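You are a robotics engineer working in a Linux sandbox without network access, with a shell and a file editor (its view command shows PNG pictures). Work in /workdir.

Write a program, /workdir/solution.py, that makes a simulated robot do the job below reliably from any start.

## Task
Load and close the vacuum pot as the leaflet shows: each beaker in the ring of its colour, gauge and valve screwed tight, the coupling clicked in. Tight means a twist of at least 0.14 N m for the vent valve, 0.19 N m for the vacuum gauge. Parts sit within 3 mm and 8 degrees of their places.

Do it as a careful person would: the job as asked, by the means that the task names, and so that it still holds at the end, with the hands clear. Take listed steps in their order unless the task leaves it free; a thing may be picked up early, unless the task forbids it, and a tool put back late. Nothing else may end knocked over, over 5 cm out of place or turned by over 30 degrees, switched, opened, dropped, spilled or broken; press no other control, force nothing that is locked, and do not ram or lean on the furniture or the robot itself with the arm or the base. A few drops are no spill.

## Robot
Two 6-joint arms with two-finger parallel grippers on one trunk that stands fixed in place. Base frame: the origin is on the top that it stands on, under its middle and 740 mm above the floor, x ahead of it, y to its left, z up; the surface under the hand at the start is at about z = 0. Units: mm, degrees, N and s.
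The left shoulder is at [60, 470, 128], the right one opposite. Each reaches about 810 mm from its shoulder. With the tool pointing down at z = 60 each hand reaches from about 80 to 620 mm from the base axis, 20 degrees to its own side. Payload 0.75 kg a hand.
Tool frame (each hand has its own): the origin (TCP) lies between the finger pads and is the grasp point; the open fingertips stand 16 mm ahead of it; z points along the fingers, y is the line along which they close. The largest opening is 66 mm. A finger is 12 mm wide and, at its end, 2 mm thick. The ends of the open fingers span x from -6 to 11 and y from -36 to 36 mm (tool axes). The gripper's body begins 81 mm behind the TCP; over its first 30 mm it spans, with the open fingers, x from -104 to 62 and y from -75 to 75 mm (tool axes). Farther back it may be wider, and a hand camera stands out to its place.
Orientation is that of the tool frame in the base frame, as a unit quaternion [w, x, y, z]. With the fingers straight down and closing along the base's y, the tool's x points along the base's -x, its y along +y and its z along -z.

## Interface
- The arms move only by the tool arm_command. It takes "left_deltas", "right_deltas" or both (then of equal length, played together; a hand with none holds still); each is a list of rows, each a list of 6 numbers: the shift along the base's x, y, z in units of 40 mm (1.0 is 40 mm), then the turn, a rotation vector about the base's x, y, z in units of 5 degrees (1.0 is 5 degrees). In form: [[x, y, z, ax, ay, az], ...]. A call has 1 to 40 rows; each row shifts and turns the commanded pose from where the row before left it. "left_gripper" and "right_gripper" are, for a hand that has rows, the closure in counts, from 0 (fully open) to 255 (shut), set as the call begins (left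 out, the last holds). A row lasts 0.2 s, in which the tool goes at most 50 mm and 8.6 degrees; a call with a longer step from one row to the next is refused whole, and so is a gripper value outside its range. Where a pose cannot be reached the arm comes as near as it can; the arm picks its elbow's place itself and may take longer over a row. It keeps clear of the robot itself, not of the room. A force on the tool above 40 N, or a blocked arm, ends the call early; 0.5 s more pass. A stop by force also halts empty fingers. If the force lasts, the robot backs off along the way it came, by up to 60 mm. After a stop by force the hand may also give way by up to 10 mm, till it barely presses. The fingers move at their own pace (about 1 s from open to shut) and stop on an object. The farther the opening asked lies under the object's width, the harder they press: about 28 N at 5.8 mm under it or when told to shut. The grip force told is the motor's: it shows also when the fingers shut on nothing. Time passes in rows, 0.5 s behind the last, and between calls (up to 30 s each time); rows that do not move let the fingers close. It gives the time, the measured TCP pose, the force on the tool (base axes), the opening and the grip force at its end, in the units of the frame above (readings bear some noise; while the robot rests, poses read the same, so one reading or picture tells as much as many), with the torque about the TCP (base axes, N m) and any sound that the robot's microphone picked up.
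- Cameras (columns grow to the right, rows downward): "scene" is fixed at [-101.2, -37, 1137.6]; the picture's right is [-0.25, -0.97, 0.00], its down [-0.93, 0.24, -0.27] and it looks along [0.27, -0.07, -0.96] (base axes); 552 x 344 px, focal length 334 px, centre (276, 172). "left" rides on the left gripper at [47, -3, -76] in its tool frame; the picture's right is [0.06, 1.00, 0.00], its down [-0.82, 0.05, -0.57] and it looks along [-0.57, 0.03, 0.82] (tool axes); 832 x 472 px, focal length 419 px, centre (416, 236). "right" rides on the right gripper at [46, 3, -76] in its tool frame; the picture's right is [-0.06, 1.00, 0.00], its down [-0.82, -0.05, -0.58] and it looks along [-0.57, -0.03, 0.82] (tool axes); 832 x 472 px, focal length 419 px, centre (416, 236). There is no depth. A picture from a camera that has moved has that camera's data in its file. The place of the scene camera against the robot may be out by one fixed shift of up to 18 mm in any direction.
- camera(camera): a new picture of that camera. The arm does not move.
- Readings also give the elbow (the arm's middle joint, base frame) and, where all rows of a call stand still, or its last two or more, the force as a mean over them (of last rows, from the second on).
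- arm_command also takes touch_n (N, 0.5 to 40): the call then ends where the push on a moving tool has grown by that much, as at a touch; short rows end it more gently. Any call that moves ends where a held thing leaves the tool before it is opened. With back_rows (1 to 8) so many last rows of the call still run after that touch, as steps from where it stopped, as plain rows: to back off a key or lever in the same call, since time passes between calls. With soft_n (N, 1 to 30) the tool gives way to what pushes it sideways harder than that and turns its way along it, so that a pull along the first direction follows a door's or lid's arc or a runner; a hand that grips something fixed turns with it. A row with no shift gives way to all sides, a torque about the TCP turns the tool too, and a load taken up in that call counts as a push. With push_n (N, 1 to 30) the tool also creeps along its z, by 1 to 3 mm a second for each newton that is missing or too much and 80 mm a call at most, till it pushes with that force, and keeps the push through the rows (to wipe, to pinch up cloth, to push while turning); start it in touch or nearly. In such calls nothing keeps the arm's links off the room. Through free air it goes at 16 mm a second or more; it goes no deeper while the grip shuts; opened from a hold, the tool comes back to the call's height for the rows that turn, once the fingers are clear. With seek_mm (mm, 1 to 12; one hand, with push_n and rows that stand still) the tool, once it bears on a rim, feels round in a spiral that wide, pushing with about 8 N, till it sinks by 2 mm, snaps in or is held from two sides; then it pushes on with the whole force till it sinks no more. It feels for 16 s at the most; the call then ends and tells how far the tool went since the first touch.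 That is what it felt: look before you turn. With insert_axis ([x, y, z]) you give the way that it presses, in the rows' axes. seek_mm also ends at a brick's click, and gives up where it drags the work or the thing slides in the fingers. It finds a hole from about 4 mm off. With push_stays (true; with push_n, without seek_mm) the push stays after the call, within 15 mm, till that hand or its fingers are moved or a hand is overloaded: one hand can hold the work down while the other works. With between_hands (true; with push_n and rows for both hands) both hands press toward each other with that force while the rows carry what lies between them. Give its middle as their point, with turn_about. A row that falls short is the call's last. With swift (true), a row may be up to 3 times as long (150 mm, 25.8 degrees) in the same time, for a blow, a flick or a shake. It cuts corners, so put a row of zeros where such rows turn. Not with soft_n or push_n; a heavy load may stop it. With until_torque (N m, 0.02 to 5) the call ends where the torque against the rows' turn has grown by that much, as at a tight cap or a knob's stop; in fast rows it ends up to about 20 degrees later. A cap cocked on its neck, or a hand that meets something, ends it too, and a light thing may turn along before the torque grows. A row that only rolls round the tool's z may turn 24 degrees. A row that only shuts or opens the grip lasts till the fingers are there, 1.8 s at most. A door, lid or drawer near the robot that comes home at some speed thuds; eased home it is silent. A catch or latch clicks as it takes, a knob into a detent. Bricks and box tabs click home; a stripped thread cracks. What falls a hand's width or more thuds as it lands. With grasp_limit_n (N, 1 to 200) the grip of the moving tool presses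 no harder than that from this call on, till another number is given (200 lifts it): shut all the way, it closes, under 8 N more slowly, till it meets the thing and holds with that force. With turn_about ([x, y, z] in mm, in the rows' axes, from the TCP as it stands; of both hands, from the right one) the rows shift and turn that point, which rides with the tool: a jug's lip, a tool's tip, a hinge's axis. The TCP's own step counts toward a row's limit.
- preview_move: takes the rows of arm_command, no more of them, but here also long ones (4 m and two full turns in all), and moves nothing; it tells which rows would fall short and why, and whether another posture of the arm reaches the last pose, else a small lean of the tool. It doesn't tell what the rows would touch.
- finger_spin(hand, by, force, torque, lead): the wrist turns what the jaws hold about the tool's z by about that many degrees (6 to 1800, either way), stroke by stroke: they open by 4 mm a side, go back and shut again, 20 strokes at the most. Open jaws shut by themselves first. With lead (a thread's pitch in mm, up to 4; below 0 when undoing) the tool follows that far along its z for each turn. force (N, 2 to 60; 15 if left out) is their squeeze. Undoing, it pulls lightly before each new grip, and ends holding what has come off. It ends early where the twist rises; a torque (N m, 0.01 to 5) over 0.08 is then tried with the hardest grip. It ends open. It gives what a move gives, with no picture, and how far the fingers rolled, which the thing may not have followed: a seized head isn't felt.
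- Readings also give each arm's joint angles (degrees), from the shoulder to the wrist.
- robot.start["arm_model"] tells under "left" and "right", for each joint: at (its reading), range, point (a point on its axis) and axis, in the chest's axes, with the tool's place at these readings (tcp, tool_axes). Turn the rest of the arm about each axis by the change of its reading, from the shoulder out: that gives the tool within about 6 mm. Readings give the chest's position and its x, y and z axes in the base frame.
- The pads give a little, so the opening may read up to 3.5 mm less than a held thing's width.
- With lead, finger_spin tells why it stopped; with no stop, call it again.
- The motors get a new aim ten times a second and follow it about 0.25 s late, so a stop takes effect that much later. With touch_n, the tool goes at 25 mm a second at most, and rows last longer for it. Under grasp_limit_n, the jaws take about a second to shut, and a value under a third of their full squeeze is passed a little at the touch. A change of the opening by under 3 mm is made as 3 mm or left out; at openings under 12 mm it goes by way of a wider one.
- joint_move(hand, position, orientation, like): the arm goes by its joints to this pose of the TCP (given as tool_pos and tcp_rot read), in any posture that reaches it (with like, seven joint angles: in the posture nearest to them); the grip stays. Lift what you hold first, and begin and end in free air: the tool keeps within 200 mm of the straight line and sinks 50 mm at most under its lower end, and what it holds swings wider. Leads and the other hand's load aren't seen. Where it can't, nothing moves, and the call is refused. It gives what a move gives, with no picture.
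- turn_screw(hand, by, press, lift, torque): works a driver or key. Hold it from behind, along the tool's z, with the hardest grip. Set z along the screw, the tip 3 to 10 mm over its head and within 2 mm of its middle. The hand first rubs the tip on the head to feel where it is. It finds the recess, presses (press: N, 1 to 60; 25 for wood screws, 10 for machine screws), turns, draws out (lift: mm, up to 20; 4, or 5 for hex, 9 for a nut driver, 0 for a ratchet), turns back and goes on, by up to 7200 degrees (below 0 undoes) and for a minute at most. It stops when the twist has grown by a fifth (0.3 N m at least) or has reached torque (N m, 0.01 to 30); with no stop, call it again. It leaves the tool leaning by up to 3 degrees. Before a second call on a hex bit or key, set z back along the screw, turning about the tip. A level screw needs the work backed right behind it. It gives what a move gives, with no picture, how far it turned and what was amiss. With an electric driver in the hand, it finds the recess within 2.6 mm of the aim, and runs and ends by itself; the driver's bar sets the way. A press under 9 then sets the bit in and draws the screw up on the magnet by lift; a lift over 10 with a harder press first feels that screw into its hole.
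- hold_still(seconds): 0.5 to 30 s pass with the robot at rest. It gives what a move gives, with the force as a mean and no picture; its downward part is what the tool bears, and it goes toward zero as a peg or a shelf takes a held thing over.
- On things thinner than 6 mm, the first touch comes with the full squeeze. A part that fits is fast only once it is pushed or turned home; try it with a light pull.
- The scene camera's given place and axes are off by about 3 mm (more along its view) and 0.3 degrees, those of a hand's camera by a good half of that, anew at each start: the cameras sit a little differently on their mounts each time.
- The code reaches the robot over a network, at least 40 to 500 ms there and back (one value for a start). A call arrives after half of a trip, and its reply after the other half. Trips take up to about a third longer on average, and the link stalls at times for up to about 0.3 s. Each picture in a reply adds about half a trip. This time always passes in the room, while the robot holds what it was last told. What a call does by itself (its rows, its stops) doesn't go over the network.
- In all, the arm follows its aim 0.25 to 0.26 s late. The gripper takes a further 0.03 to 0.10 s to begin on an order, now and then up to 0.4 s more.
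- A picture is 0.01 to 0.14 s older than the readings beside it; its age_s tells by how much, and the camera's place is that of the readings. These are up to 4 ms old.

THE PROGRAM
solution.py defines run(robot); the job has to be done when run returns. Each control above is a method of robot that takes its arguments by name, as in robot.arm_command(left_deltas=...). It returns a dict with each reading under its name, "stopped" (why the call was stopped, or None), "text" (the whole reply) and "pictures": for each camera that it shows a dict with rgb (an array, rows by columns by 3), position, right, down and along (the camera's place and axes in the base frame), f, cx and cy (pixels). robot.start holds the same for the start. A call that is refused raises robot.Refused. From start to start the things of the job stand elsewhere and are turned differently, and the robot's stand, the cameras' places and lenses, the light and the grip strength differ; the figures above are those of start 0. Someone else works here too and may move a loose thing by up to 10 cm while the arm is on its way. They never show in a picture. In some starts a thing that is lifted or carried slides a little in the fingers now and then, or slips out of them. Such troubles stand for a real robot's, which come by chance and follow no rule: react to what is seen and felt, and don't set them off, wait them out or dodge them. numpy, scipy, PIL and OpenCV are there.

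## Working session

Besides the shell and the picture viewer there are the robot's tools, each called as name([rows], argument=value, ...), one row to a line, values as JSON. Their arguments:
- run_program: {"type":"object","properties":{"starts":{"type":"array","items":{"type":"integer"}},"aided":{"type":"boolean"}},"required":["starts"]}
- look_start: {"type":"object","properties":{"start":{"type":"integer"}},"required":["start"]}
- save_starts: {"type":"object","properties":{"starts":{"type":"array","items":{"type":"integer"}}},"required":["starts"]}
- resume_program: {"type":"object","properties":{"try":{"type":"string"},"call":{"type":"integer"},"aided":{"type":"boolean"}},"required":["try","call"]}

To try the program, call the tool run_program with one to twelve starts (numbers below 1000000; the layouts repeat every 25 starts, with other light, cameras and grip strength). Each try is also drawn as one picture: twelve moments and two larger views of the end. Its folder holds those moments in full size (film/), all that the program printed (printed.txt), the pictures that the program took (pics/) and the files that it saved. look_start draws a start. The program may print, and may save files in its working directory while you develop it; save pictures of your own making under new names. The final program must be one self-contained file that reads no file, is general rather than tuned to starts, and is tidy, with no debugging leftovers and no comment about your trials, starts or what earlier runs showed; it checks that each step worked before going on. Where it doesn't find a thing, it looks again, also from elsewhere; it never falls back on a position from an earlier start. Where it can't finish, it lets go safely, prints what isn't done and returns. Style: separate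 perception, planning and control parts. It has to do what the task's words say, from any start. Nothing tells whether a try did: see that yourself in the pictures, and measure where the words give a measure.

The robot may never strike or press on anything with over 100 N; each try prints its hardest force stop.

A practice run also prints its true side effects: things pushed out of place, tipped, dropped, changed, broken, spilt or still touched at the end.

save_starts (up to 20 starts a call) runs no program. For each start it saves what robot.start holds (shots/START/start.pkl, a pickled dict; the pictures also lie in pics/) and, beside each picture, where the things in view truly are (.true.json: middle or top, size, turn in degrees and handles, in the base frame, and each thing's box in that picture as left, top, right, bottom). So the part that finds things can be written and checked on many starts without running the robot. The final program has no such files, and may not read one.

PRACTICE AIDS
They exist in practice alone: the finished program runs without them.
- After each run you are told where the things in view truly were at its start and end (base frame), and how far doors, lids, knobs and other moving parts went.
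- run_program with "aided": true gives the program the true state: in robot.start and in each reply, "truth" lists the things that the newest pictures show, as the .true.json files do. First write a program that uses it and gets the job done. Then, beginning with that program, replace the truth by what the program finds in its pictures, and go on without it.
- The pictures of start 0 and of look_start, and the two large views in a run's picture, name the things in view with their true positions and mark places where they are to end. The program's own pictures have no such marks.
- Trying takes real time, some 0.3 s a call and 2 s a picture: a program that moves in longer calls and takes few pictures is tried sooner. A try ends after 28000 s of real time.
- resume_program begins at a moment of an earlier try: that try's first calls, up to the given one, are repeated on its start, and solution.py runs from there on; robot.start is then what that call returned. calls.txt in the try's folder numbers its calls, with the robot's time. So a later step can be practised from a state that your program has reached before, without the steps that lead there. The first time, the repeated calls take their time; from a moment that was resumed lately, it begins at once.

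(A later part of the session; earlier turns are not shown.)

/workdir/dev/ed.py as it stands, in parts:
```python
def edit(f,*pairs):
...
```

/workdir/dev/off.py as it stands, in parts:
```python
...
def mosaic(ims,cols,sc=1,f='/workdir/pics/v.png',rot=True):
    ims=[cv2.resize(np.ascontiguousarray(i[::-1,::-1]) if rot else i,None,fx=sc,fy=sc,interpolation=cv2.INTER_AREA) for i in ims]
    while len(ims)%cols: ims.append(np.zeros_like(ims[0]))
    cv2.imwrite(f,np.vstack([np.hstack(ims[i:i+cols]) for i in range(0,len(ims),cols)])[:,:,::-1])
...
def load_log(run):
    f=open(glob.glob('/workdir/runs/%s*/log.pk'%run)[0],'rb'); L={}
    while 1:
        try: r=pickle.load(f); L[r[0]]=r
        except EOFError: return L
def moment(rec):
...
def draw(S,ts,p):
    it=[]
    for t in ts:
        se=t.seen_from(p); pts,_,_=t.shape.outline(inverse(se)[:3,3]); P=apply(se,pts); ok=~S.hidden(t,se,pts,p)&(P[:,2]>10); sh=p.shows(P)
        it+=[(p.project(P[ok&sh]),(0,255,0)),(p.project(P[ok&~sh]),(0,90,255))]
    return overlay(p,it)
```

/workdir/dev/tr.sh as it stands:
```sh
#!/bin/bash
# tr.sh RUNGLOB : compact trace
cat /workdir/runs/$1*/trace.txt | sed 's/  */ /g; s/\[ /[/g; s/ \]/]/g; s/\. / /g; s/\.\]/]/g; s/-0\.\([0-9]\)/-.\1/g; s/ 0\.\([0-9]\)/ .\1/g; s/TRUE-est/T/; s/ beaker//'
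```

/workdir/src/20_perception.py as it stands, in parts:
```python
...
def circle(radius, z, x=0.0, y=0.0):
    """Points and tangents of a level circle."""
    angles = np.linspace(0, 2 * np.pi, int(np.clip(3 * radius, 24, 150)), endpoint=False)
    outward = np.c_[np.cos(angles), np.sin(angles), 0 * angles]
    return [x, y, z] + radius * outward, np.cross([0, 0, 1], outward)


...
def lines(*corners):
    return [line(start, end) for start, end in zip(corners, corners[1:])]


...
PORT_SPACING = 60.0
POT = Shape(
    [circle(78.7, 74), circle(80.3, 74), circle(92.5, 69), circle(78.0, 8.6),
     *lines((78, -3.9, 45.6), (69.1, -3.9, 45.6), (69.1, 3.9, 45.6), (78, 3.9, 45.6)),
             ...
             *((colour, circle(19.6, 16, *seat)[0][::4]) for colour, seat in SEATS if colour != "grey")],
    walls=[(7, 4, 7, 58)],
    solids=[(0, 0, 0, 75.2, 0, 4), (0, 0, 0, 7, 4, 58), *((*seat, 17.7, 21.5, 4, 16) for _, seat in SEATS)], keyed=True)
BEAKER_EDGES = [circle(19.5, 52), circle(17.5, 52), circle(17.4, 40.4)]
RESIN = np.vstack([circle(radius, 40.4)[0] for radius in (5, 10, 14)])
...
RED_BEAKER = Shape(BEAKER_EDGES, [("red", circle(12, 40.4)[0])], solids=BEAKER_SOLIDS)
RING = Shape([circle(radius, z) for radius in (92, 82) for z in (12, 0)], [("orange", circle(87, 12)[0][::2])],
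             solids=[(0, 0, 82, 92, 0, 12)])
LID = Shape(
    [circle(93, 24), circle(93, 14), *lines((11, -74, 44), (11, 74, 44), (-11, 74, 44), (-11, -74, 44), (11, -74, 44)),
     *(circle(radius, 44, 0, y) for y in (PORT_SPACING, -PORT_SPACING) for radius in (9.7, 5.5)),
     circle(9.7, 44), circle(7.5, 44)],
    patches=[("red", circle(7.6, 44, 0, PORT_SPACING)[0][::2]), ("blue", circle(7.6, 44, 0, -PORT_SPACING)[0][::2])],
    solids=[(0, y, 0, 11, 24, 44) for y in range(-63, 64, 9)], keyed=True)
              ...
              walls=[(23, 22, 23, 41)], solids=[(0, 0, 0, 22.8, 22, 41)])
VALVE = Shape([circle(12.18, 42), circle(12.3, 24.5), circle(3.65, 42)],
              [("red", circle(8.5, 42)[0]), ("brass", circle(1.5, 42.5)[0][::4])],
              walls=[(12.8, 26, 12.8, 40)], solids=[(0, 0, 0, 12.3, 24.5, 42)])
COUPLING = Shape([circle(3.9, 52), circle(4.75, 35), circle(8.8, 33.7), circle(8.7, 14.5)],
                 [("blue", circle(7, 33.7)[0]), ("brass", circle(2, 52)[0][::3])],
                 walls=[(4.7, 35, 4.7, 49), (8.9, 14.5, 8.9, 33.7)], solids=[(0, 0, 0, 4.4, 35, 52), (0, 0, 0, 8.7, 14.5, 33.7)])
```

```bash
cd /workdir; cat dev/off.py; ls runs | tail -8; dev/tr.sh 035 | grep -E "CHECKPOINT|PLACED"
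```

```text
import pickle,glob,sys,time,os
src=''.join(open(f).read() for f in sorted(glob.glob('/workdir/src/*.py')))
open('/tmp/sol.py','w').write(src); sys.path.insert(0,'/tmp')
exec(compile(src,'/tmp/sol.py','exec'))
np.set_printoptions(suppress=True,linewidth=220,precision=2)
def load_survey(d):
    log=pickle.load(open(d+'/log.pkl','rb')); st=log[0][2]
    cal={s:Calibration(s,inverse(forward(s,read_joints(st,s))[0])@camera_pose(st['pictures'][s])) for s in SIDES}
    pics=[];last=st
    for n,k,r in log:
        if 'left_tool_pos' in r: last=r
        if n=='camera' and k['camera']!='scene':
            s=k['camera']; p=Picture(r['pictures'][s],cal[s],last[s+'_gripper_width']); p.truth=r.get('truth'); p.last=last; pics.append(p)
    return cal,pics,log
def overlay(p,items,sc=1):
    im=cv2.resize(p.rgb.astype(np.uint8),None,fx=sc,fy=sc,interpolation=cv2.INTER_CUBIC)
    for u,col in items:
        for a,b in (u+.5)*sc-.5:
            if abs(a)<9000 and abs(b)<9000: cv2.circle(im,(int(a*16),int(b*16)),10,col,-1,cv2.LINE_AA,4)
    return im
def mosaic(ims,cols,sc=1,f='/workdir/pics/v.png',rot=True):
    ims=[cv2.resize(np.ascontiguousarray(i[::-1,::-1]) if rot else i,None,fx=sc,fy=sc,interpolation=cv2.INTER_AREA) for i in ims]
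    while len(ims)%cols: ims.append(np.zeros_like(ims[0]))
    cv2.imwrite(f,np.vstack([np.hstack(ims[i:i+cols]) for i in range(0,len(ims),cols)])[:,:,::-1])
DIRS=['/workdir/runs/030_start0']+sorted(glob.glob('/workdir/runs/031_*'))
TN={'pot':'vacuum pot','carrier':'beaker carrier','lid':'acrylic lid','ring':'sealing ring','red1':'red resin beaker','red2':'red resin beaker','pl1':'white resin beaker|grey resin beaker','pl2':'white resin beaker|grey resin beaker','gauge':'vacuum gauge','valve':'vent valve','coupling':'hose coupling'}
def make_things(): return {n:Thing(n,s,z) for n,s,z in (('pot',POT,0),('carrier',CARRIER,8),('lid',LID,8),('ring',RING,8),('red1',RED_BEAKER,8),('red2',RED_BEAKER,8),('gauge',GAUGE,15),('valve',VALVE,15),('coupling',COUPLING,11),('pl1',PLAIN_BEAKER,8),('pl2',PLAIN_BEAKER,8))}
def truth_of(log):
    T={}
    for n,k,r in log:
        if n=='camera':
            for nm in set(t['name'] for t in r['truth']):
                ts=[t for t in r['truth'] if t['name']==nm]
                if len(ts)>=len(T.get(nm,[])): T[nm]=ts
    return T
def compare(T,tr):
    A=[];B=[];Y=[];N=[]
    for n,t in T.items():
        if not t.known: continue
        c=min((x for nm in TN[n].split('|') for x in tr[nm]),key=lambda x:np.hypot(*(np.array(x['centre'][:2])-t.position[:2]))); A.append(t.position[:2]);B.append(c['centre'][:2]);N.append(n);Y.append(wrap(yaw_of(t.pose)-c['yaw']-90) if t.shape.keyed else np.nan)
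    A=np.array(A)@[1,1j];B=np.array(B)@[1,1j]; w=np.ones(len(A))
    for i in range(5):
        a,b=np.average(A,weights=w),np.average(B,weights=w); r=np.sum(w*(B-b)*np.conj(A-a)); r/=abs(r); e=(A-a)*r+b-B; w=1/(1+abs(e)**2)
    return {n:(x,y+np.degrees(np.angle(r))) for n,x,y in zip(N,e,Y)}
def load_est(d):
    cal,pics,log=load_survey(d); T=make_things(); S=Scene(cal.values(),T.values()); e,pl,C=pickle.load(open(d+'/est.pkl','rb')); S.covariance=C
    for s in SIDES: cal[s].errors[:]=e[s]
    for n,t in T.items(): t.place=pl[n]; t.known=True
    return cal,pics,log,T,S
def crop(S,t,p,size=300,margin=1.25,draw=True,seen=None):
    seen=t.seen_from(p) if seen is None else seen; pts,tg,num=t.shape.outline(inverse(seen)[:3,3]); h=S.hidden(t,seen,pts,p); u=p.project(apply(seen,pts[~h] if (~h).any() else pts))
    ua=p.project(apply(seen,np.vstack([pts,[0,0,0]]))); c=(ua.min(0)+ua.max(0))/2; r=max((ua.max(0)-ua.min(0)).max()/2*margin,20); k=size/2/r
    M=np.array([[k,0,size/2-k*c[0]],[0,k,size/2-k*c[1]]]); im=cv2.warpAffine(p.rgb,M,(size,size),flags=cv2.INTER_CUBIC); im=np.clip(im*230/max(np.percentile(im,99),60),0,255).astype(np.uint8)
    if draw:
        for a,b in u*k+M[:,2]: cv2.circle(im,(int(a*16),int(b*16)),12,(0,255,0),-1,cv2.LINE_AA,4)
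    return im
def load12(run):
    st=pickle.load(open('/workdir/shots/12/start.pkl','rb')); log=pickle.load(open(glob.glob('/workdir/runs/%03d_*'%run)[0]+'/log.pkl','rb'))
    cal={s:Calibration(s,inverse(forward(s,read_joints(st,s))[0])@camera_pose(st['pictures'][s])) for s in SIDES}
    pics=[];last=log[0][2]
    for i,(n,k,r) in enumerate(log):
        if 'left_tool_pos' in r: last=r
        if n=='camera' and k['camera']!='scene' and 'left_tool_pos' in last:
            s=k['camera']; p=Picture(r['pictures'][s],cal[s],last[s+'_gripper_width']); p.truth=r.get('truth'); p.last=last; p.i=i; pics.append(p)
    return cal,pics,log
CAL12={'right':[.25,.23,-.47,-1.02,-1.04,-.78,-5.08,1.74,-.79,-.06,-.21,1.08,1.61,-.75,.07,-.15,-.03],'left':[-.55,-.1,-.06,1.94,1.97,1.33,6.34,2.51,.84,.03,.13,1.02,.62,-.48,-.13,-.02,-.02]}
def scene12(run):
    cal,pics,log=load12(run); T=make_things(); S=Scene(cal.values(),T.values())
    for s in SIDES: cal[s].errors[:]=CAL12[s]; S.forget(cal[s],np.diag((Calibration.SPREAD*0.1)**2))
    return cal,pics,log,T,S
def resid(si,names=None):
    num,res,q,scale,u,n=si.detail; out=[]
    for k in np.unique(num):
        m=(num==k)&(q>0); out.append('%d:%d/%d %+.2f~%.2f'%(k,m.sum(),(num==k).sum(),np.median(res[m]/scale[m]) if m.any() else 0,np.std(res[m]/scale[m]) if m.any() else 0))
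    return ' '.join(out)
NAMES=['pot','carrier','red beaker','white beaker','grey beaker','red beaker 2','ring','lid','gauge','valve','coupling']
class FakeArm:
    def __init__(s,c,j): s.calibration=c; s.joints=j; s.side=c.side
    @property
    def tool(s): return s.calibration.tool(s.joints)
def load_log(run):
    f=open(glob.glob('/workdir/runs/%s*/log.pk'%run)[0],'rb'); L={}
    while 1:
        try: r=pickle.load(f); L[r[0]]=r
        except EOFError: return L
def moment(rec):
    n,side,sh,truth,st=rec; arms={}
    for s in SIDES:
        c=Calibration(s,st['cal'][s][0]); c.errors=st['cal'][s][1].copy(); arms[s]=FakeArm(c,st['cal'][s][4])
    T={n:Thing(n,sp,z) for n,sp,z in zip(NAMES,(POT,CARRIER,RED_BEAKER,PLAIN_BEAKER,PLAIN_BEAKER,RED_BEAKER,RING,LID,GAUGE,VALVE,COUPLING),(0,8,8,8,8,8,8,8,15,15,11))}
    S=Scene([a.calibration for a in arms.values()],T.values()); S.covariance=st['cov'].astype(float); S.truth=truth; S.arms=arms
    for t,(p,h,k) in zip(T.values(),st['things']): t.place,t.holder,t.base,t.known=p,arms.get(h),S.things[h] if isinstance(h,int) else None,k
    sh=dict(sh); sh['rgb']=cv2.imdecode(sh['rgb'],1)
    return S,T,Picture(sh,arms[side].calibration,st['cal'][side][5])
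def draw(S,ts,p):
    it=[]
    for t in ts:
        se=t.seen_from(p); pts,_,_=t.shape.outline(inverse(se)[:3,3]); P=apply(se,pts); ok=~S.hidden(t,se,pts,p)&(P[:,2]>10); sh=p.shows(P)
        it+=[(p.project(P[ok&sh]),(0,255,0)),(p.project(P[ok&~sh]),(0,90,255))]
    return overlay(p,it)
031_start110
031_start111
031_start112
032_start101
033_start101
033_start102
034_start113
035_start113
365 510 CHECKPOINT 365 fit sealing ring
390 539 CHECKPOINT 390 set_down sealing ring
427 573 PLACED sealing ring .3 .0
427 573 CHECKPOINT 427 fit lid
450 602 CHECKPOINT 450 set_down lid
490 641 PLACED lid .8 .2
490 641 CHECKPOINT 490 fit vacuum gauge
513 671 CHECKPOINT 513 insert vacuum gauge
1363 1532 CHECKPOINT 1363 insert vacuum gauge
2395 2561 CHECKPOINT 2395 insert vacuum gauge
3538 3703 CHECKPOINT 3538 insert vacuum gauge
```

```bash
cd /workdir; dev/tr.sh 035 | awk '$1>=490 && $1<=600' | cut -c1-170 | head -90
```

```text
490 641 obs lid l #489 sup .82 n292 s1 [211.2 -28.7 68] tilt .1 T [-9.2 -3.3 0] y-1 t0 z68
490 641 obs lid r #490 sup .60 n544 s1 [211.2 -28.7 68] tilt .1 T [-9.2 -3.3 -0] y-0 t0 z68
490 641 obs pot l #489 sup .47 n231 s4 [211.7 -29 .2] tilt .1 T [-9.6 -3 -.2] y-0 t0 z0
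490 641 obs pot r #490 sup .60 n225 s6 [211.7 -28.8 .2] tilt .1 T [-9.6 -3.1 -.2] y-0 t0 z0
490 641 PLACED lid .8 .2
490 641 CHECKPOINT 490 fit vacuum gauge
491 644 move l [210.8 -27.9 198.8] h-88 f[-7 24 -10] tw0.04 w65.9 e [-1.1 2 3.8]
492 647 move l [229.4 328.1 251.2] h-30 f[6 -7 6] tw0.00 w65.9 e [-.6 -1.9 1.2]
492 647 PICK vacuum gauge real 130 
493 648 grip [66] r [196.2 -249.7 145.6] h86 f[-1 -2 2] tw-.03 w65.9
494 650 move r [195.8 -250.2 194.8] h86 f[2 0 -8] tw-.09 w65.9 e [-.3 -.5 -.2]
495 652 move r [45.3 -261.9 195.1] h94 f[2 -6 -6] tw0.03 w65.9 e [0.9 -.3 .1]
496 654 move r [42.4 -261.1 153.8] h94 f[0 1 7] tw0.01 w65.9 e [-2 .5 1.7]
498 654 obs vacuum gauge r #498 sup .94 n174 s0 [44.6 -261.7 15.1] tilt .0 T [-9.6 -3.3 -.1] y0 t0 z15
500 656 move r [44.3 -261.2 98] h94 f[-2 1 6] tw0.02 w65.9 e [-.3 .5 1]
502 657 obs vacuum gauge r #502 sup .91 n173 s1 [44.6 -261.5 15] tilt .0 T [-9.5 -3.5 -0] y0 t0 z15
503 659 grip [66] r [44.4 -261.8 97.5] h94 f[1 -1 -2] tw0.00 w65.9
503 659 settle r [44.4 -261.8 97.5] h94 f[1 -1 -2] tw0.00 w65.9 e [-.2 -.2 .5 -.4 -.1 0]
504 661 move r [44.7 -261.2 52.4] h94 f[-1 1 6] tw-.04 w65.9 e [0.2 .3 .3]
506 662 obs vacuum gauge r #506 sup .91 n173 s1 [44.7 -261.5 15] tilt .0 T [-9.7 -3.5 -0] y0 t0 z15
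510 667 settle r [44.8 -260.9 52.2] h94 f[-1 5 -2] tw-.05 w65.9 e [0.1 .5 .2 -0 -0 -.1]
511 668 grip [0 200] r [44.6 -261.6 52.3] h94 f[1 1 -0] tw-.01 w44.6
512 668 obs vacuum gauge H r #512 sup .89 n117 s0 [44.9 -261.2 15.1] tilt .3 T [-9 -3.7 -.1] y0 t0 z15
513 671 move r [44.3 -262 82.7] h94 f[0 1 -10] tw0.03 w44.6 e [-.3 -.5 .4]
513 671 CHECKPOINT 513 insert vacuum gauge
513 671 INSERT vacuum gauge real 147 
513 671 LINE_UP vacuum gauge real 147 (10.0, 221.13154544843204, 4.5, array([0., 0., 0]))
514 676 move r [44.5 -262.7 170.8] h94 f[0 2 -9] tw0.01 w44.6 e [0.2 -.7 -.6]
518 704 move r [211.1 -30.5 173.3] h-139 f[-5 -14 -4] tw0.00 w44.6 e [-0 -1.3 1.9]
519 706 move r [211.4 -30.1 155.1] h-139 f[0 3 5] tw0.01 w44.6 e [0.3 -.9 1.3]
521 706 obs vacuum gauge H r #521 sup .91 n117 s0 [211.5 -30.2 117.8] tilt .4 T [-8.4 -2.7 -.3] y0 t1 z117
521 706 obs lid r #521 sup .83 n145 s5 [211.2 -28.7 67.7] tilt .2 T [-9.2 -3.3 .3] y-1 t0 z68
521 706 obs pot r #521 sup .66 n93 s1 [211.9 -29.1 .2] tilt .1 T [-9.9 -2.9 -.2] y-0 t0 z0
531 717 settle r [212.1 -28.6 154.5] h-140 f[-2 -5 -1] tw0.00 w44.6 e [0.7 .4 1.3 -.1 0 -1.2]
533 718 obs vacuum gauge H r #533 sup .94 n118 s-2 [212.1 -28.8 117.1] tilt .3 T [-8 -3.1 -.1] y0 t1 z117
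533 718 obs lid r #533 sup .83 n167 s1 [211.4 -28.5 67.6] tilt .2 T [-9.3 -3.5 .4] y-1 t0 z68
533 718 obs pot r #533 sup .69 n94 s1 [212 -29 .2] tilt .1 T [-10 -3 -.2] y-0 t0 z0
543 728 settle r [212.6 -28.2 153.6] h-139 f[2 5 -2] tw-.04 w44.6 e [1 .3 .4 -.3 .1 -.5]
545 729 obs vacuum gauge H r #545 sup .94 n117 s-0 [212.3 -28.5 116.7] tilt .2 T [-8.2 -3.5 -1.2] y0 t1 z116
545 729 obs lid r #545 sup .57 n152 s15 [211 -28.3 67.3] tilt .2 T [-9 -3.8 .7] y-1 t0 z68
545 729 obs pot r #545 sup .66 n89 s1 [211.9 -29 .2] tilt .1 T [-9.8 -3 -.2] y-0 t0 z0
555 740 settle r [210.3 -28.6 154] h-137 f[3 7 -4] tw-.02 w44.6 e [-1.3 -.6 1.2 -.7 .6 1.6]
557 741 obs vacuum gauge H r #557 sup .90 n118 s-4 [210.1 -29.5 117] tilt .6 T [-8.2 -2.7 0] y0 t0 z117
557 741 obs lid r #557 sup .82 n149 s1 [211.1 -28.7 67.3] tilt .2 T [-9 -3.4 .7] y-1 t0 z68
557 741 obs pot r #557 sup .60 n95 s1 [211.7 -29.1 .2] tilt .1 T [-9.7 -2.9 -.2] y-0 t0 z0
561 746 settle r [211.6 -28.5 152.5] h-139 f[0 2 3] tw-.02 w44.6 e [0.3 -0 -.4 -.7 .2 -.1]
563 746 obs vacuum gauge H r #563 sup .93 n117 s-2 [211.6 -28.8 115.3] tilt .4 T [-8.5 -3.3 -.3] y0 t1 z115
563 746 obs lid r #563 sup .78 n145 s2 [210.8 -28.6 67.2] tilt .2 T [-8.7 -3.5 .8] y-1 t0 z68
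563 746 obs pot r #563 sup .63 n92 s1 [211.6 -29.2 .2] tilt .1 T [-9.5 -2.8 -.2] y-0 t0 z0
566 751 settle r [211.1 -28.6 152.8] h-139 f[0 -2 -3] tw-.02 w44.6 e [0 -.2 0 -.7 .1 -.6]
568 752 obs vacuum gauge H r #568 sup .91 n117 s-1 [210.6 -29.3 115.8] tilt .5 T [-8.5 -2.9 -.3] y0 t1 z115
568 752 obs lid r #568 sup .84 n138 s-0 [211.1 -28.6 67.2] tilt .2 T [-9 -3.5 .8] y-1 t0 z68
568 752 obs pot r #568 sup .60 n94 s0 [211.7 -29.2 .2] tilt .1 T [-9.6 -2.8 -.2] y-0 t0 z0
572 757 settle r [211.2 -28.1 153.7] h-139 f[1 3 -2] tw0.05 w44.6 e [-0 .3 .9 -.5 0 -.6]
580 764 sink [9.8 3] r [211.3 -27.9 148.7] h-139 f[-2 -7 2] tw-.01 w44.6
580 764 LINE_UP vacuum gauge real 221 (10.0, 221.13154544843204, 4.5, array([0., 0., 0]))
581 765 move r [210.9 -28.1 150.6] h-139 f[5 17 2] tw0.02 w44.6 e [-.4 .7 -2.2]
583 766 obs vacuum gauge H r #583 sup .96 n117 s-1 [211 -28.8 113.8] tilt .5 T [-7.8 -3.2 -.3] y0 t1 z113
583 766 obs lid r #583 sup .73 n164 s9 [210.5 -28.3 67.1] tilt .2 T [-8.5 -3.7 .9] y-1 t0 z68
583 766 obs pot r #583 sup .59 n93 s1 [211.6 -29.1 .1] tilt .1 T [-9.5 -3 -.1] y-0 t0 z0
588 772 settle r [210.7 -28.4 153.3] h-139 f[-1 -5 -2] tw-.02 w44.6 e [0 -0 .6 -0 -.2 -.2]
590 773 obs vacuum gauge H r #590 sup .95 n117 s-1 [211.1 -28.9 116.2] tilt .6 T [-7.9 -3 -.7] y0 t1 z116
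590 773 obs lid r #590 sup .84 n147 s2 [211.1 -28.6 67.1] tilt .2 T [-9 -3.5 .9] y-1 t0 z68
590 773 obs pot r #590 sup .67 n92 s1 [211.7 -29.2 .2] tilt .1 T [-9.6 -2.9 -.2] y-0 t0 z0
600 783 settle r [211.3 -28.1 154] h-137 f[-2 -7 -2] tw-.08 w44.6 e [0.3 .6 1.3 .2 -.5 1.9]
```

```bash
cd /workdir; export OMP_NUM_THREADS=1 OPENBLAS_NUM_THREADS=1; cat > /tmp/a.py <<'E'
exec(open('/workdir/dev/off.py').read())
L=load_log('035'); ks=[k for k in L if 480<=k<=560]; print(ks)
ims=[]
for k in [ks[0],ks[1],ks[5],ks[6],ks[7],ks[9]]:
    S,T,p=moment(L[k]); ims.append(draw(S,[T['lid'],T['gauge'],T['pot']],p))
mosaic(ims,2,0.9)
E
python /tmp/a.py
```

```text
[489, 490, 498, 502, 506, 512, 521, 533, 545, 557]
```

View /workdir/pics/v.png

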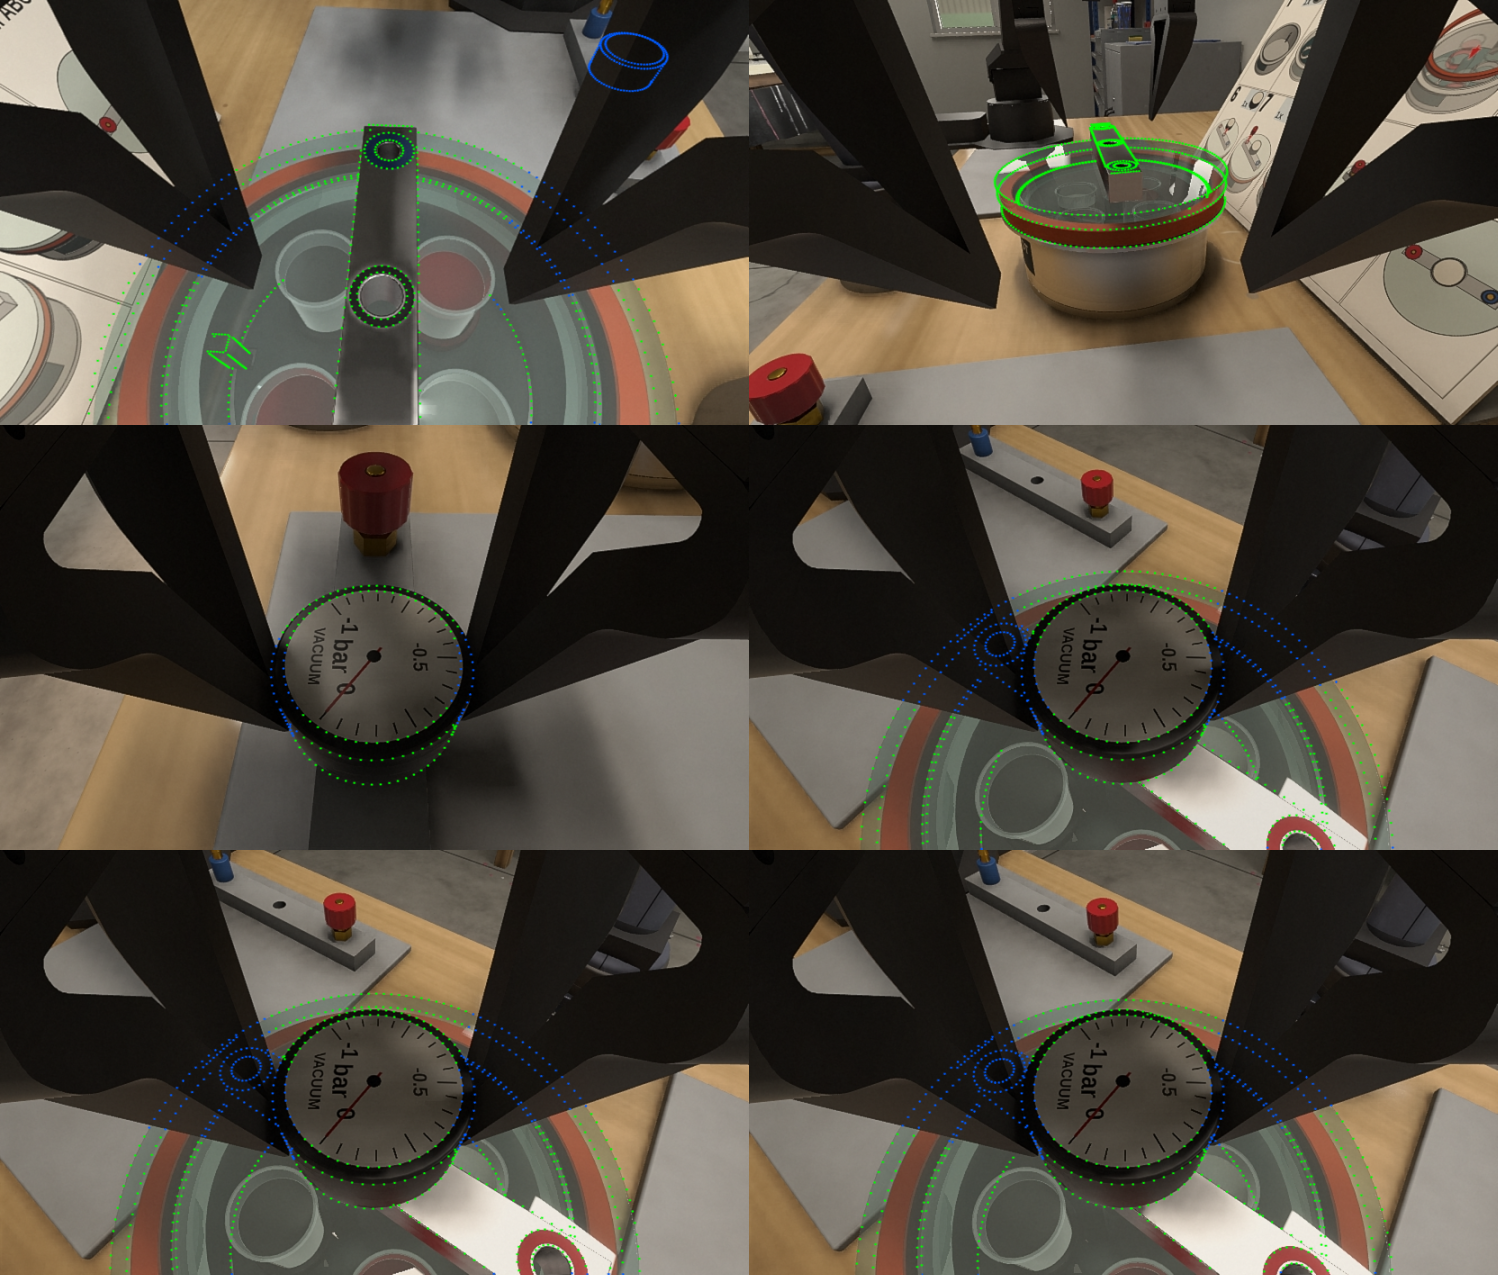

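```bash
cd /workdir; dev/tr.sh 035 | grep -E " sink |SETBACK|reply" | awk '$1>=513' | cut -c1-110 | awk 'NR<=62' ; dev/tr.sh 035 | grep -E "obs vacuum gauge H" | awk 'NR%14==1' | cut -c1-130
```

```text
580 764 sink [9.8 3] r [211.3 -27.9 148.7] h-139 f[-2 -7 2] tw-.01 w44.6
649 831 sink [10.2 3] r [210.3 -28.2 147.2] h-139 f[-1 -4 4] tw0.05 w44.6
685 865 sink [9 3] r [210.6 -27.8 148.6] h-139 f[-2 -6 4] tw0.04 w44.6
711 890 sink [10 3] r [209.9 -28 146.8] h-139 f[0 -4 5] tw0.03 w44.6
758 936 sink [9.9 3] r [211.1 -26.9 149.3] h-139 f[-1 -7 4] tw0.04 w44.6
822 997 sink [7.1 3] r [210.8 -27.5 146.6] h-137 f[0 -2 7] tw0.04 w44.6
895 1069 sink [9.8 3] r [209.9 -26.5 149.4] h-141 f[-2 -8 2] tw0.00 w44.6
973 1144 sink [8.8 3] r [209.5 -27.9 147.1] h-143 f[0 -2 5] tw0.03 w44.6
1030 1201 sink [7.9 3] r [211 -26.5 150] h-144 f[0 -1 3] tw-.01 w44.6
1054 1225 sink [9.5 3] r [207.6 -25.5 149.2] h-145 f[-1 -7 0] tw0.03 w44.6
1132 1302 sink [8.9 3] r [209 -25.4 149.3] h-141 f[-2 -13 -2] tw0.04 w44.6
1205 1374 sink [8.4 3] r [207.6 -27.6 149.2] h-147 f[-3 -15 -1] tw0.02 w44.6
1286 1456 sink [9.4 3] r [205.8 -22.8 149.2] h-140 f[-3 -13 2] tw0.04 w44.6
1362 1531 sink [9.4 3] r [208.2 -26.7 149.5] h-145 f[-0 1 7] tw-.05 w44.6
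1362 1531 SETBACK the vacuum gauge does not enter its port
1435 1606 sink [9.2 3] r [207.9 -25.9 149.3] h-140 f[-2 -4 6] tw0.00 w44.6
1507 1678 sink [9.3 3] r [206.5 -25.2 149.6] h-143 f[-4 -11 1] tw0.01 w44.6
1576 1746 sink [9.3 3] r [207.6 -26.3 151.4] h-139 f[-0 -2 2] tw-.02 w44.6
1652 1821 sink [10 3] r [206.5 -24 149.5] h-138 f[-2 -13 -0] tw0.03 w44.6
1726 1893 sink [9.3 3] r [207.2 -24.2 151.6] h-138 f[1 -0 3] tw-.08 w44.6
1797 1962 sink [8.1 3] r [206.3 -25.4 149.4] h-140 f[-2 -6 4] tw0.01 w44.3
1867 2032 sink [10.1 3] r [206.6 -23.4 149.6] h-142 f[-2 -7 3] tw0.01 w44.3
1945 2109 sink [7.8 3] r [206.1 -24.6 149.3] h-142 f[-2 -4 5] tw-.03 w44.3
2015 2180 sink [8.9 3] r [208.8 -23.8 149.5] h-139 f[-2 -10 2] tw0.05 w44.3
2093 2256 sink [9.8 3] r [204.6 -25.3 149.7] h-139 f[-2 -6 4] tw0.03 w44.3
2167 2329 sink [8.9 3] r [207.4 -21 149.6] h-142 f[-2 -14 0] tw0.05 w44.3
2243 2407 sink [8.3 3] r [206 -24.7 149.5] h-143 f[-3 -13 1] tw0.04 w44.3
2314 2479 sink [9.4 3] r [205.6 -22 149.5] h-141 f[-1 -6 4] tw0.00 w44.3
2394 2560 sink [9.3 3] r [207.3 -25.7 149.6] h-140 f[-4 -11 2] tw0.03 w44.3
2394 2560 SETBACK the vacuum gauge does not enter its port
2477 2643 sink [9.4 3] r [206.2 -23.3 149.7] h-139 f[0 3 9] tw-.01 w44.3
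2558 2724 sink [8.7 3] r [203.5 -20.3 149.9] h-142 f[-3 -7 4] tw0.01 w44.3
2639 2805 sink [8 3] r [206 -20.9 149.8] h-140 f[-2 -5 4] tw0.00 w44.3
2721 2887 sink [8 3] r [206.2 -22.5 149.7] h-148 f[-4 -14 1] tw0.05 w44.3
2804 2971 sink [9.8 3] r [202.6 -18.9 149.7] h-139 f[-1 -8 1] tw0.02 w44.3
2885 3051 sink [9.9 3] r [206.5 -22.3 149.8] h-141 f[-3 -6 1] tw0.03 w44.3
2958 3124 sink [9.2 3] r [205 -21.1 149.8] h-144 f[-6 -14 -0] tw0.01 w44.3
3041 3208 sink [10.6 3] r [205.9 -22.1 149.7] h-146 f[-4 -11 -2] tw0.03 w44.3
3125 3293 sink [10.3 3] r [203.9 -17.9 149.8] h-142 f[-1 -6 4] tw0.00 w44.3
3208 3376 sink [10.1 3] r [203.2 -21.4 149.7] h-140 f[-2 -10 2] tw0.04 w44.3
3291 3458 sink [10 3] r [207.2 -19.6 149.8] h-140 f[-1 -4 4] tw-.04 w44.3
3374 3540 sink [10.1 3] r [198.8 -22 149.9] h-140 f[0 -3 6] tw-.02 w44.3
3456 3622 sink [8.8 3] r [203.9 -20.8 149.9] h-140 f[-2 -3 5] tw0.00 w44.3
3537 3701 sink [9.9 3] r [199.8 -21.8 149.6] h-142 f[-2 -9 1] tw-.01 w44.3
3537 3701 SETBACK the vacuum gauge does not enter its port
3620 3784 sink [9.9 3] r [201.3 -20.9 150] h-141 f[-2 -10 -1] tw0.01 w44.3
3703 3865 sink [9.3 3] r [198.4 -19.3 150] h-139 f[-3 -14 1] tw0.03 w44.3
3787 3950 sink [8.1 3] r [197.7 -19 150] h-140 f[0 -2 9] tw-.02 w44.3
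3872 4035 sink [9.9 3] r [195.5 -20 150] h-142 f[-3 -12 4] tw0.01 w44.3
3956 4118 sink [8.8 3] r [195 -18.8 149.8] h-135 f[-0 -4 5] tw-.03 w44.3
4044 4206 sink [10.6 3] r [191.5 -18 145.2] h-142 f[-0 2 4] tw-.01 w44.3
4053 4220 SETBACK the vacuum gauge is not where it was
4063 4240 SETBACK the right arm did not get where it was sent
4072 4254 SETBACK the right arm did not get where it was sent
4081 4267 SETBACK the right arm did not get where it was sent
4114 4324 SETBACK the right arm did not get where it was sent
4115 4326 SETBACK the vacuum gauge could not be fitted
512 668 obs vacuum gauge H r #512 sup .89 n117 s0 [44.9 -261.2 15.1] tilt .3 T [-9 -3.7 -.1] y0 t0 z15
664 844 obs vacuum gauge H r #664 sup .93 n118 s2 [210.9 -27.5 116.1] tilt .3 T [-8.9 -3.4 -.1] y0 t0 z116
825 999 obs vacuum gauge H r #825 sup .95 n116 s3 [210.8 -28.2 109.3] tilt .4 T [-8.8 -3 -.3] y0 t0 z109
979 1150 obs vacuum gauge H r #979 sup .93 n123 s1 [212.4 -27.1 116.2] tilt .4 T [-8.3 -2.8 -.2] y0 t1 z116
1143 1312 obs vacuum gauge H r #1143 sup .90 n122 s-1 [208.6 -28.3 116.4] tilt .6 T [-8.4 -2.7 -.9] y0 t1 z116
1325 1494 obs vacuum gauge H r #1325 sup .90 n123 s-0 [210.3 -27.5 116.3] tilt .8 T [-8 -3.4 -.8] y0 t1 z116
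1490 1661 obs vacuum gauge H r #1490 sup .93 n124 s-1 [207.5 -26.3 116.4] tilt 1.4 T [-8 -2.6 -.9] y0 t2 z116
1667 1834 obs vacuum gauge H r #1667 sup .92 n126 s-1 [209.4 -22.8 115.8] tilt 1.6 T [-8.9 -2.9 -.3] y0 t2 z115
1832 1996 obs vacuum gauge H r #1832 sup .91 n126 s-1 [208.5 -23.5 114.8] tilt 1.2 T [-8.1 -3.4 -.3] y0 t2 z114
1998 2163 obs vacuum gauge H r #1998 sup .91 n126 s-3 [210.8 -24.1 114.7] tilt 1.5 T [-8.3 -2.6 -.7] y0 t2 z114
2182 2344 obs vacuum gauge H r #2182 sup .92 n125 s-3 [206.6 -24.7 114.7] tilt 1.6 T [-8.1 -3 -1.7] y0 t2 z113
2350 2515 obs vacuum gauge H r #2350 sup .94 n125 s-0 [209.2 -24.4 116] tilt 1.5 T [-8.7 -3.3 -1] y0 t2 z115
2540 2706 obs vacuum gauge H r #2540 sup .89 n125 s-1 [206.8 -22.1 114.9] tilt 2.0 T [-8.2 -2.5 -.9] y0 t3 z114
2736 2903 obs vacuum gauge H r #2736 sup .96 n124 s-0 [208.7 -21.3 118.8] tilt 1.6 T [-9.2 -2.4 -.3] y0 t2 z118
2921 3087 obs vacuum gauge H r #2921 sup .95 n124 s-1 [207.5 -23.3 115.6] tilt 1.5 T [-8 -2.4 -.1] y0 t2 z115
3104 3272 obs vacuum gauge H r #3104 sup .93 n124 s-1 [209.8 -22.3 115.8] tilt 1.8 T [-9.1 -2.5 -.8] y0 t2 z115
3306 3472 obs vacuum gauge H r #3306 sup .95 n126 s-1 [207.3 -21.1 118.2] tilt 2.6 T [-8.6 -3.3 -1.2] y0 t3 z117
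3493 3657 obs vacuum gauge H r #3493 sup .95 n125 s-0 [206.5 -25.2 115.7] tilt 1.2 T [-8.1 -2.6 -.2] y0 t2 z115
3683 3845 obs vacuum gauge H r #3683 sup .94 n124 s-1 [199.1 -22.1 117.3] tilt .8 T [-8.9 -2.7 -1.3] y0 t1 z116
3889 4052 obs vacuum gauge H r #3889 sup .95 n125 s-1 [196.1 -19.1 114.5] tilt 1.2 T [-8.9 -2.5 -1.5] y0 t2 z113
```

```bash
cd /workdir; cat dev/ed.py; cat > /tmp/e.py <<'E'
exec(open('/workdir/dev/ed.py').read())
edit('20_perception.py',
"circle(80.3, 74)","circle(80.3, 73.5)",
"walls=[(7, 4, 7, 58)]","walls=[(7.5, 4, 7.5, 57)]",
"[circle(19.5, 52), circle(17.5, 52), circle(17.4, 40.4)]","[circle(19.6, 52), circle(17.6, 52), circle(17.5, 40.4)]",
"for z in (12, 0)]","for z in (11.7, 1.3)]",
("    [circle(93, 24), circle(93, 14)","    patches=[(\"red\", circle(7.6"),
'''    [circle(92.9, 23.9), circle(92.9, 13.6),
     *lines(*((10.9 * x, 73.6 * y, 44) for x, y in ((1, -1), (1, 1), (-1, 1), (-1, -1), (1, -1)))),
     *(circle(radius, 44, 0, y) for y in (PORT_SPACING, -PORT_SPACING) for radius in (9.65, 5.3)),
     circle(9.65, 44), circle(7.3, 44)],
''',
"circle(12.3, 24.5), circle(3.65, 42)","circle(12.3, 25), circle(3.65, 42)",
"circle(4.75, 35), circle(8.8, 33.7)","circle(4.75, 35.4), circle(8.8, 33.5)",
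"walls=[(4.7, 35, 4.7, 49), (8.9, 14.5, 8.9, 33.7)], solids","walls=[(4.55, 35, 4.55, 49), (8.75, 14.5, 8.75, 33.5)],\n                 solids",
)
E
python /tmp/e.py; grep -n "^LID" -A8 src/20_perception.py
```

```text
def edit(f,*pairs):
    f='/workdir/'+f; s=open(f).read()
    for a,b in zip(pairs[::2],pairs[1::2]):
        if isinstance(a,tuple):
            i=s.index(a[0]); j=s.index(a[1],i+1) if a[1] else len(s); s=s[:i]+b+s[j:]
        else:
            assert s.count(a)==1,(s.count(a),a); s=s.replace(a,b)
    open(f,'w').write(s)
199:LID = Shape(
200-    [circle(93, 24), circle(93, 14), *lines((11, -74, 44), (11, 74, 44), (-11, 74, 44), (-11, -74, 44), (11, -74, 44)),
201-     *(circle(radius, 44, 0, y) for y in (PORT_SPACING, -PORT_SPACING) for radius in (9.7, 5.5)),
202-     circle(9.7, 44), circle(7.5, 44)],
203-    patches=[("red", circle(7.6, 44, 0, PORT_SPACING)[0][::2]), ("blue", circle(7.6, 44, 0, -PORT_SPACING)[0][::2])],
204-    solids=[(0, y, 0, 11, 24, 44) for y in range(-63, 64, 9)], keyed=True)
205-GAUGE = Shape([circle(20.05, 42.3), circle(23.05, 41), circle(23, 22)],
206-              [("white", circle(12, 42.3)[0]), ("black", circle(21.7, 41.4)[0][::2])],
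207-              walls=[(23, 22, 23, 41)], solids=[(0, 0, 0, 22.8, 22, 41)])Traceback (most recent call last):
  File "/tmp/e.py", line 2, in <module>
    edit('20_perception.py',
    ~~~~^^^^^^^^^^^^^^^^^^^^
    "circle(80.3, 74)","circle(80.3, 73.5)",
    ^^^^^^^^^^^^^^^^^^^^^^^^^^^^^^^^^^^^^^^^
    ...<11 lines>...
    "walls=[(4.7, 35, 4.7, 49), (8.9, 14.5, 8.9, 33.7)], solids","walls=[(4.55, 35, 4.55, 49), (8.75, 14.5, 8.75, 33.5)],\n                 solids",
    ^^^^^^^^^^^^^^^^^^^^^^^^^^^^^^^^^^^^^^^^^^^^^^^^^^^^^^^^^^^^^^^^^^^^^^^^^^^^^^^^^^^^^^^^^^^^^^^^^^^^^^^^^^^^^^^^^^^^^^^^^^^^^^^^^^^^^^^^^^^^^^^^
    )
    ^
  File "<string>", line 2, in edit
FileNotFoundError: [Errno 2] No such file or directory: '/workdir/20_perception.py'
```

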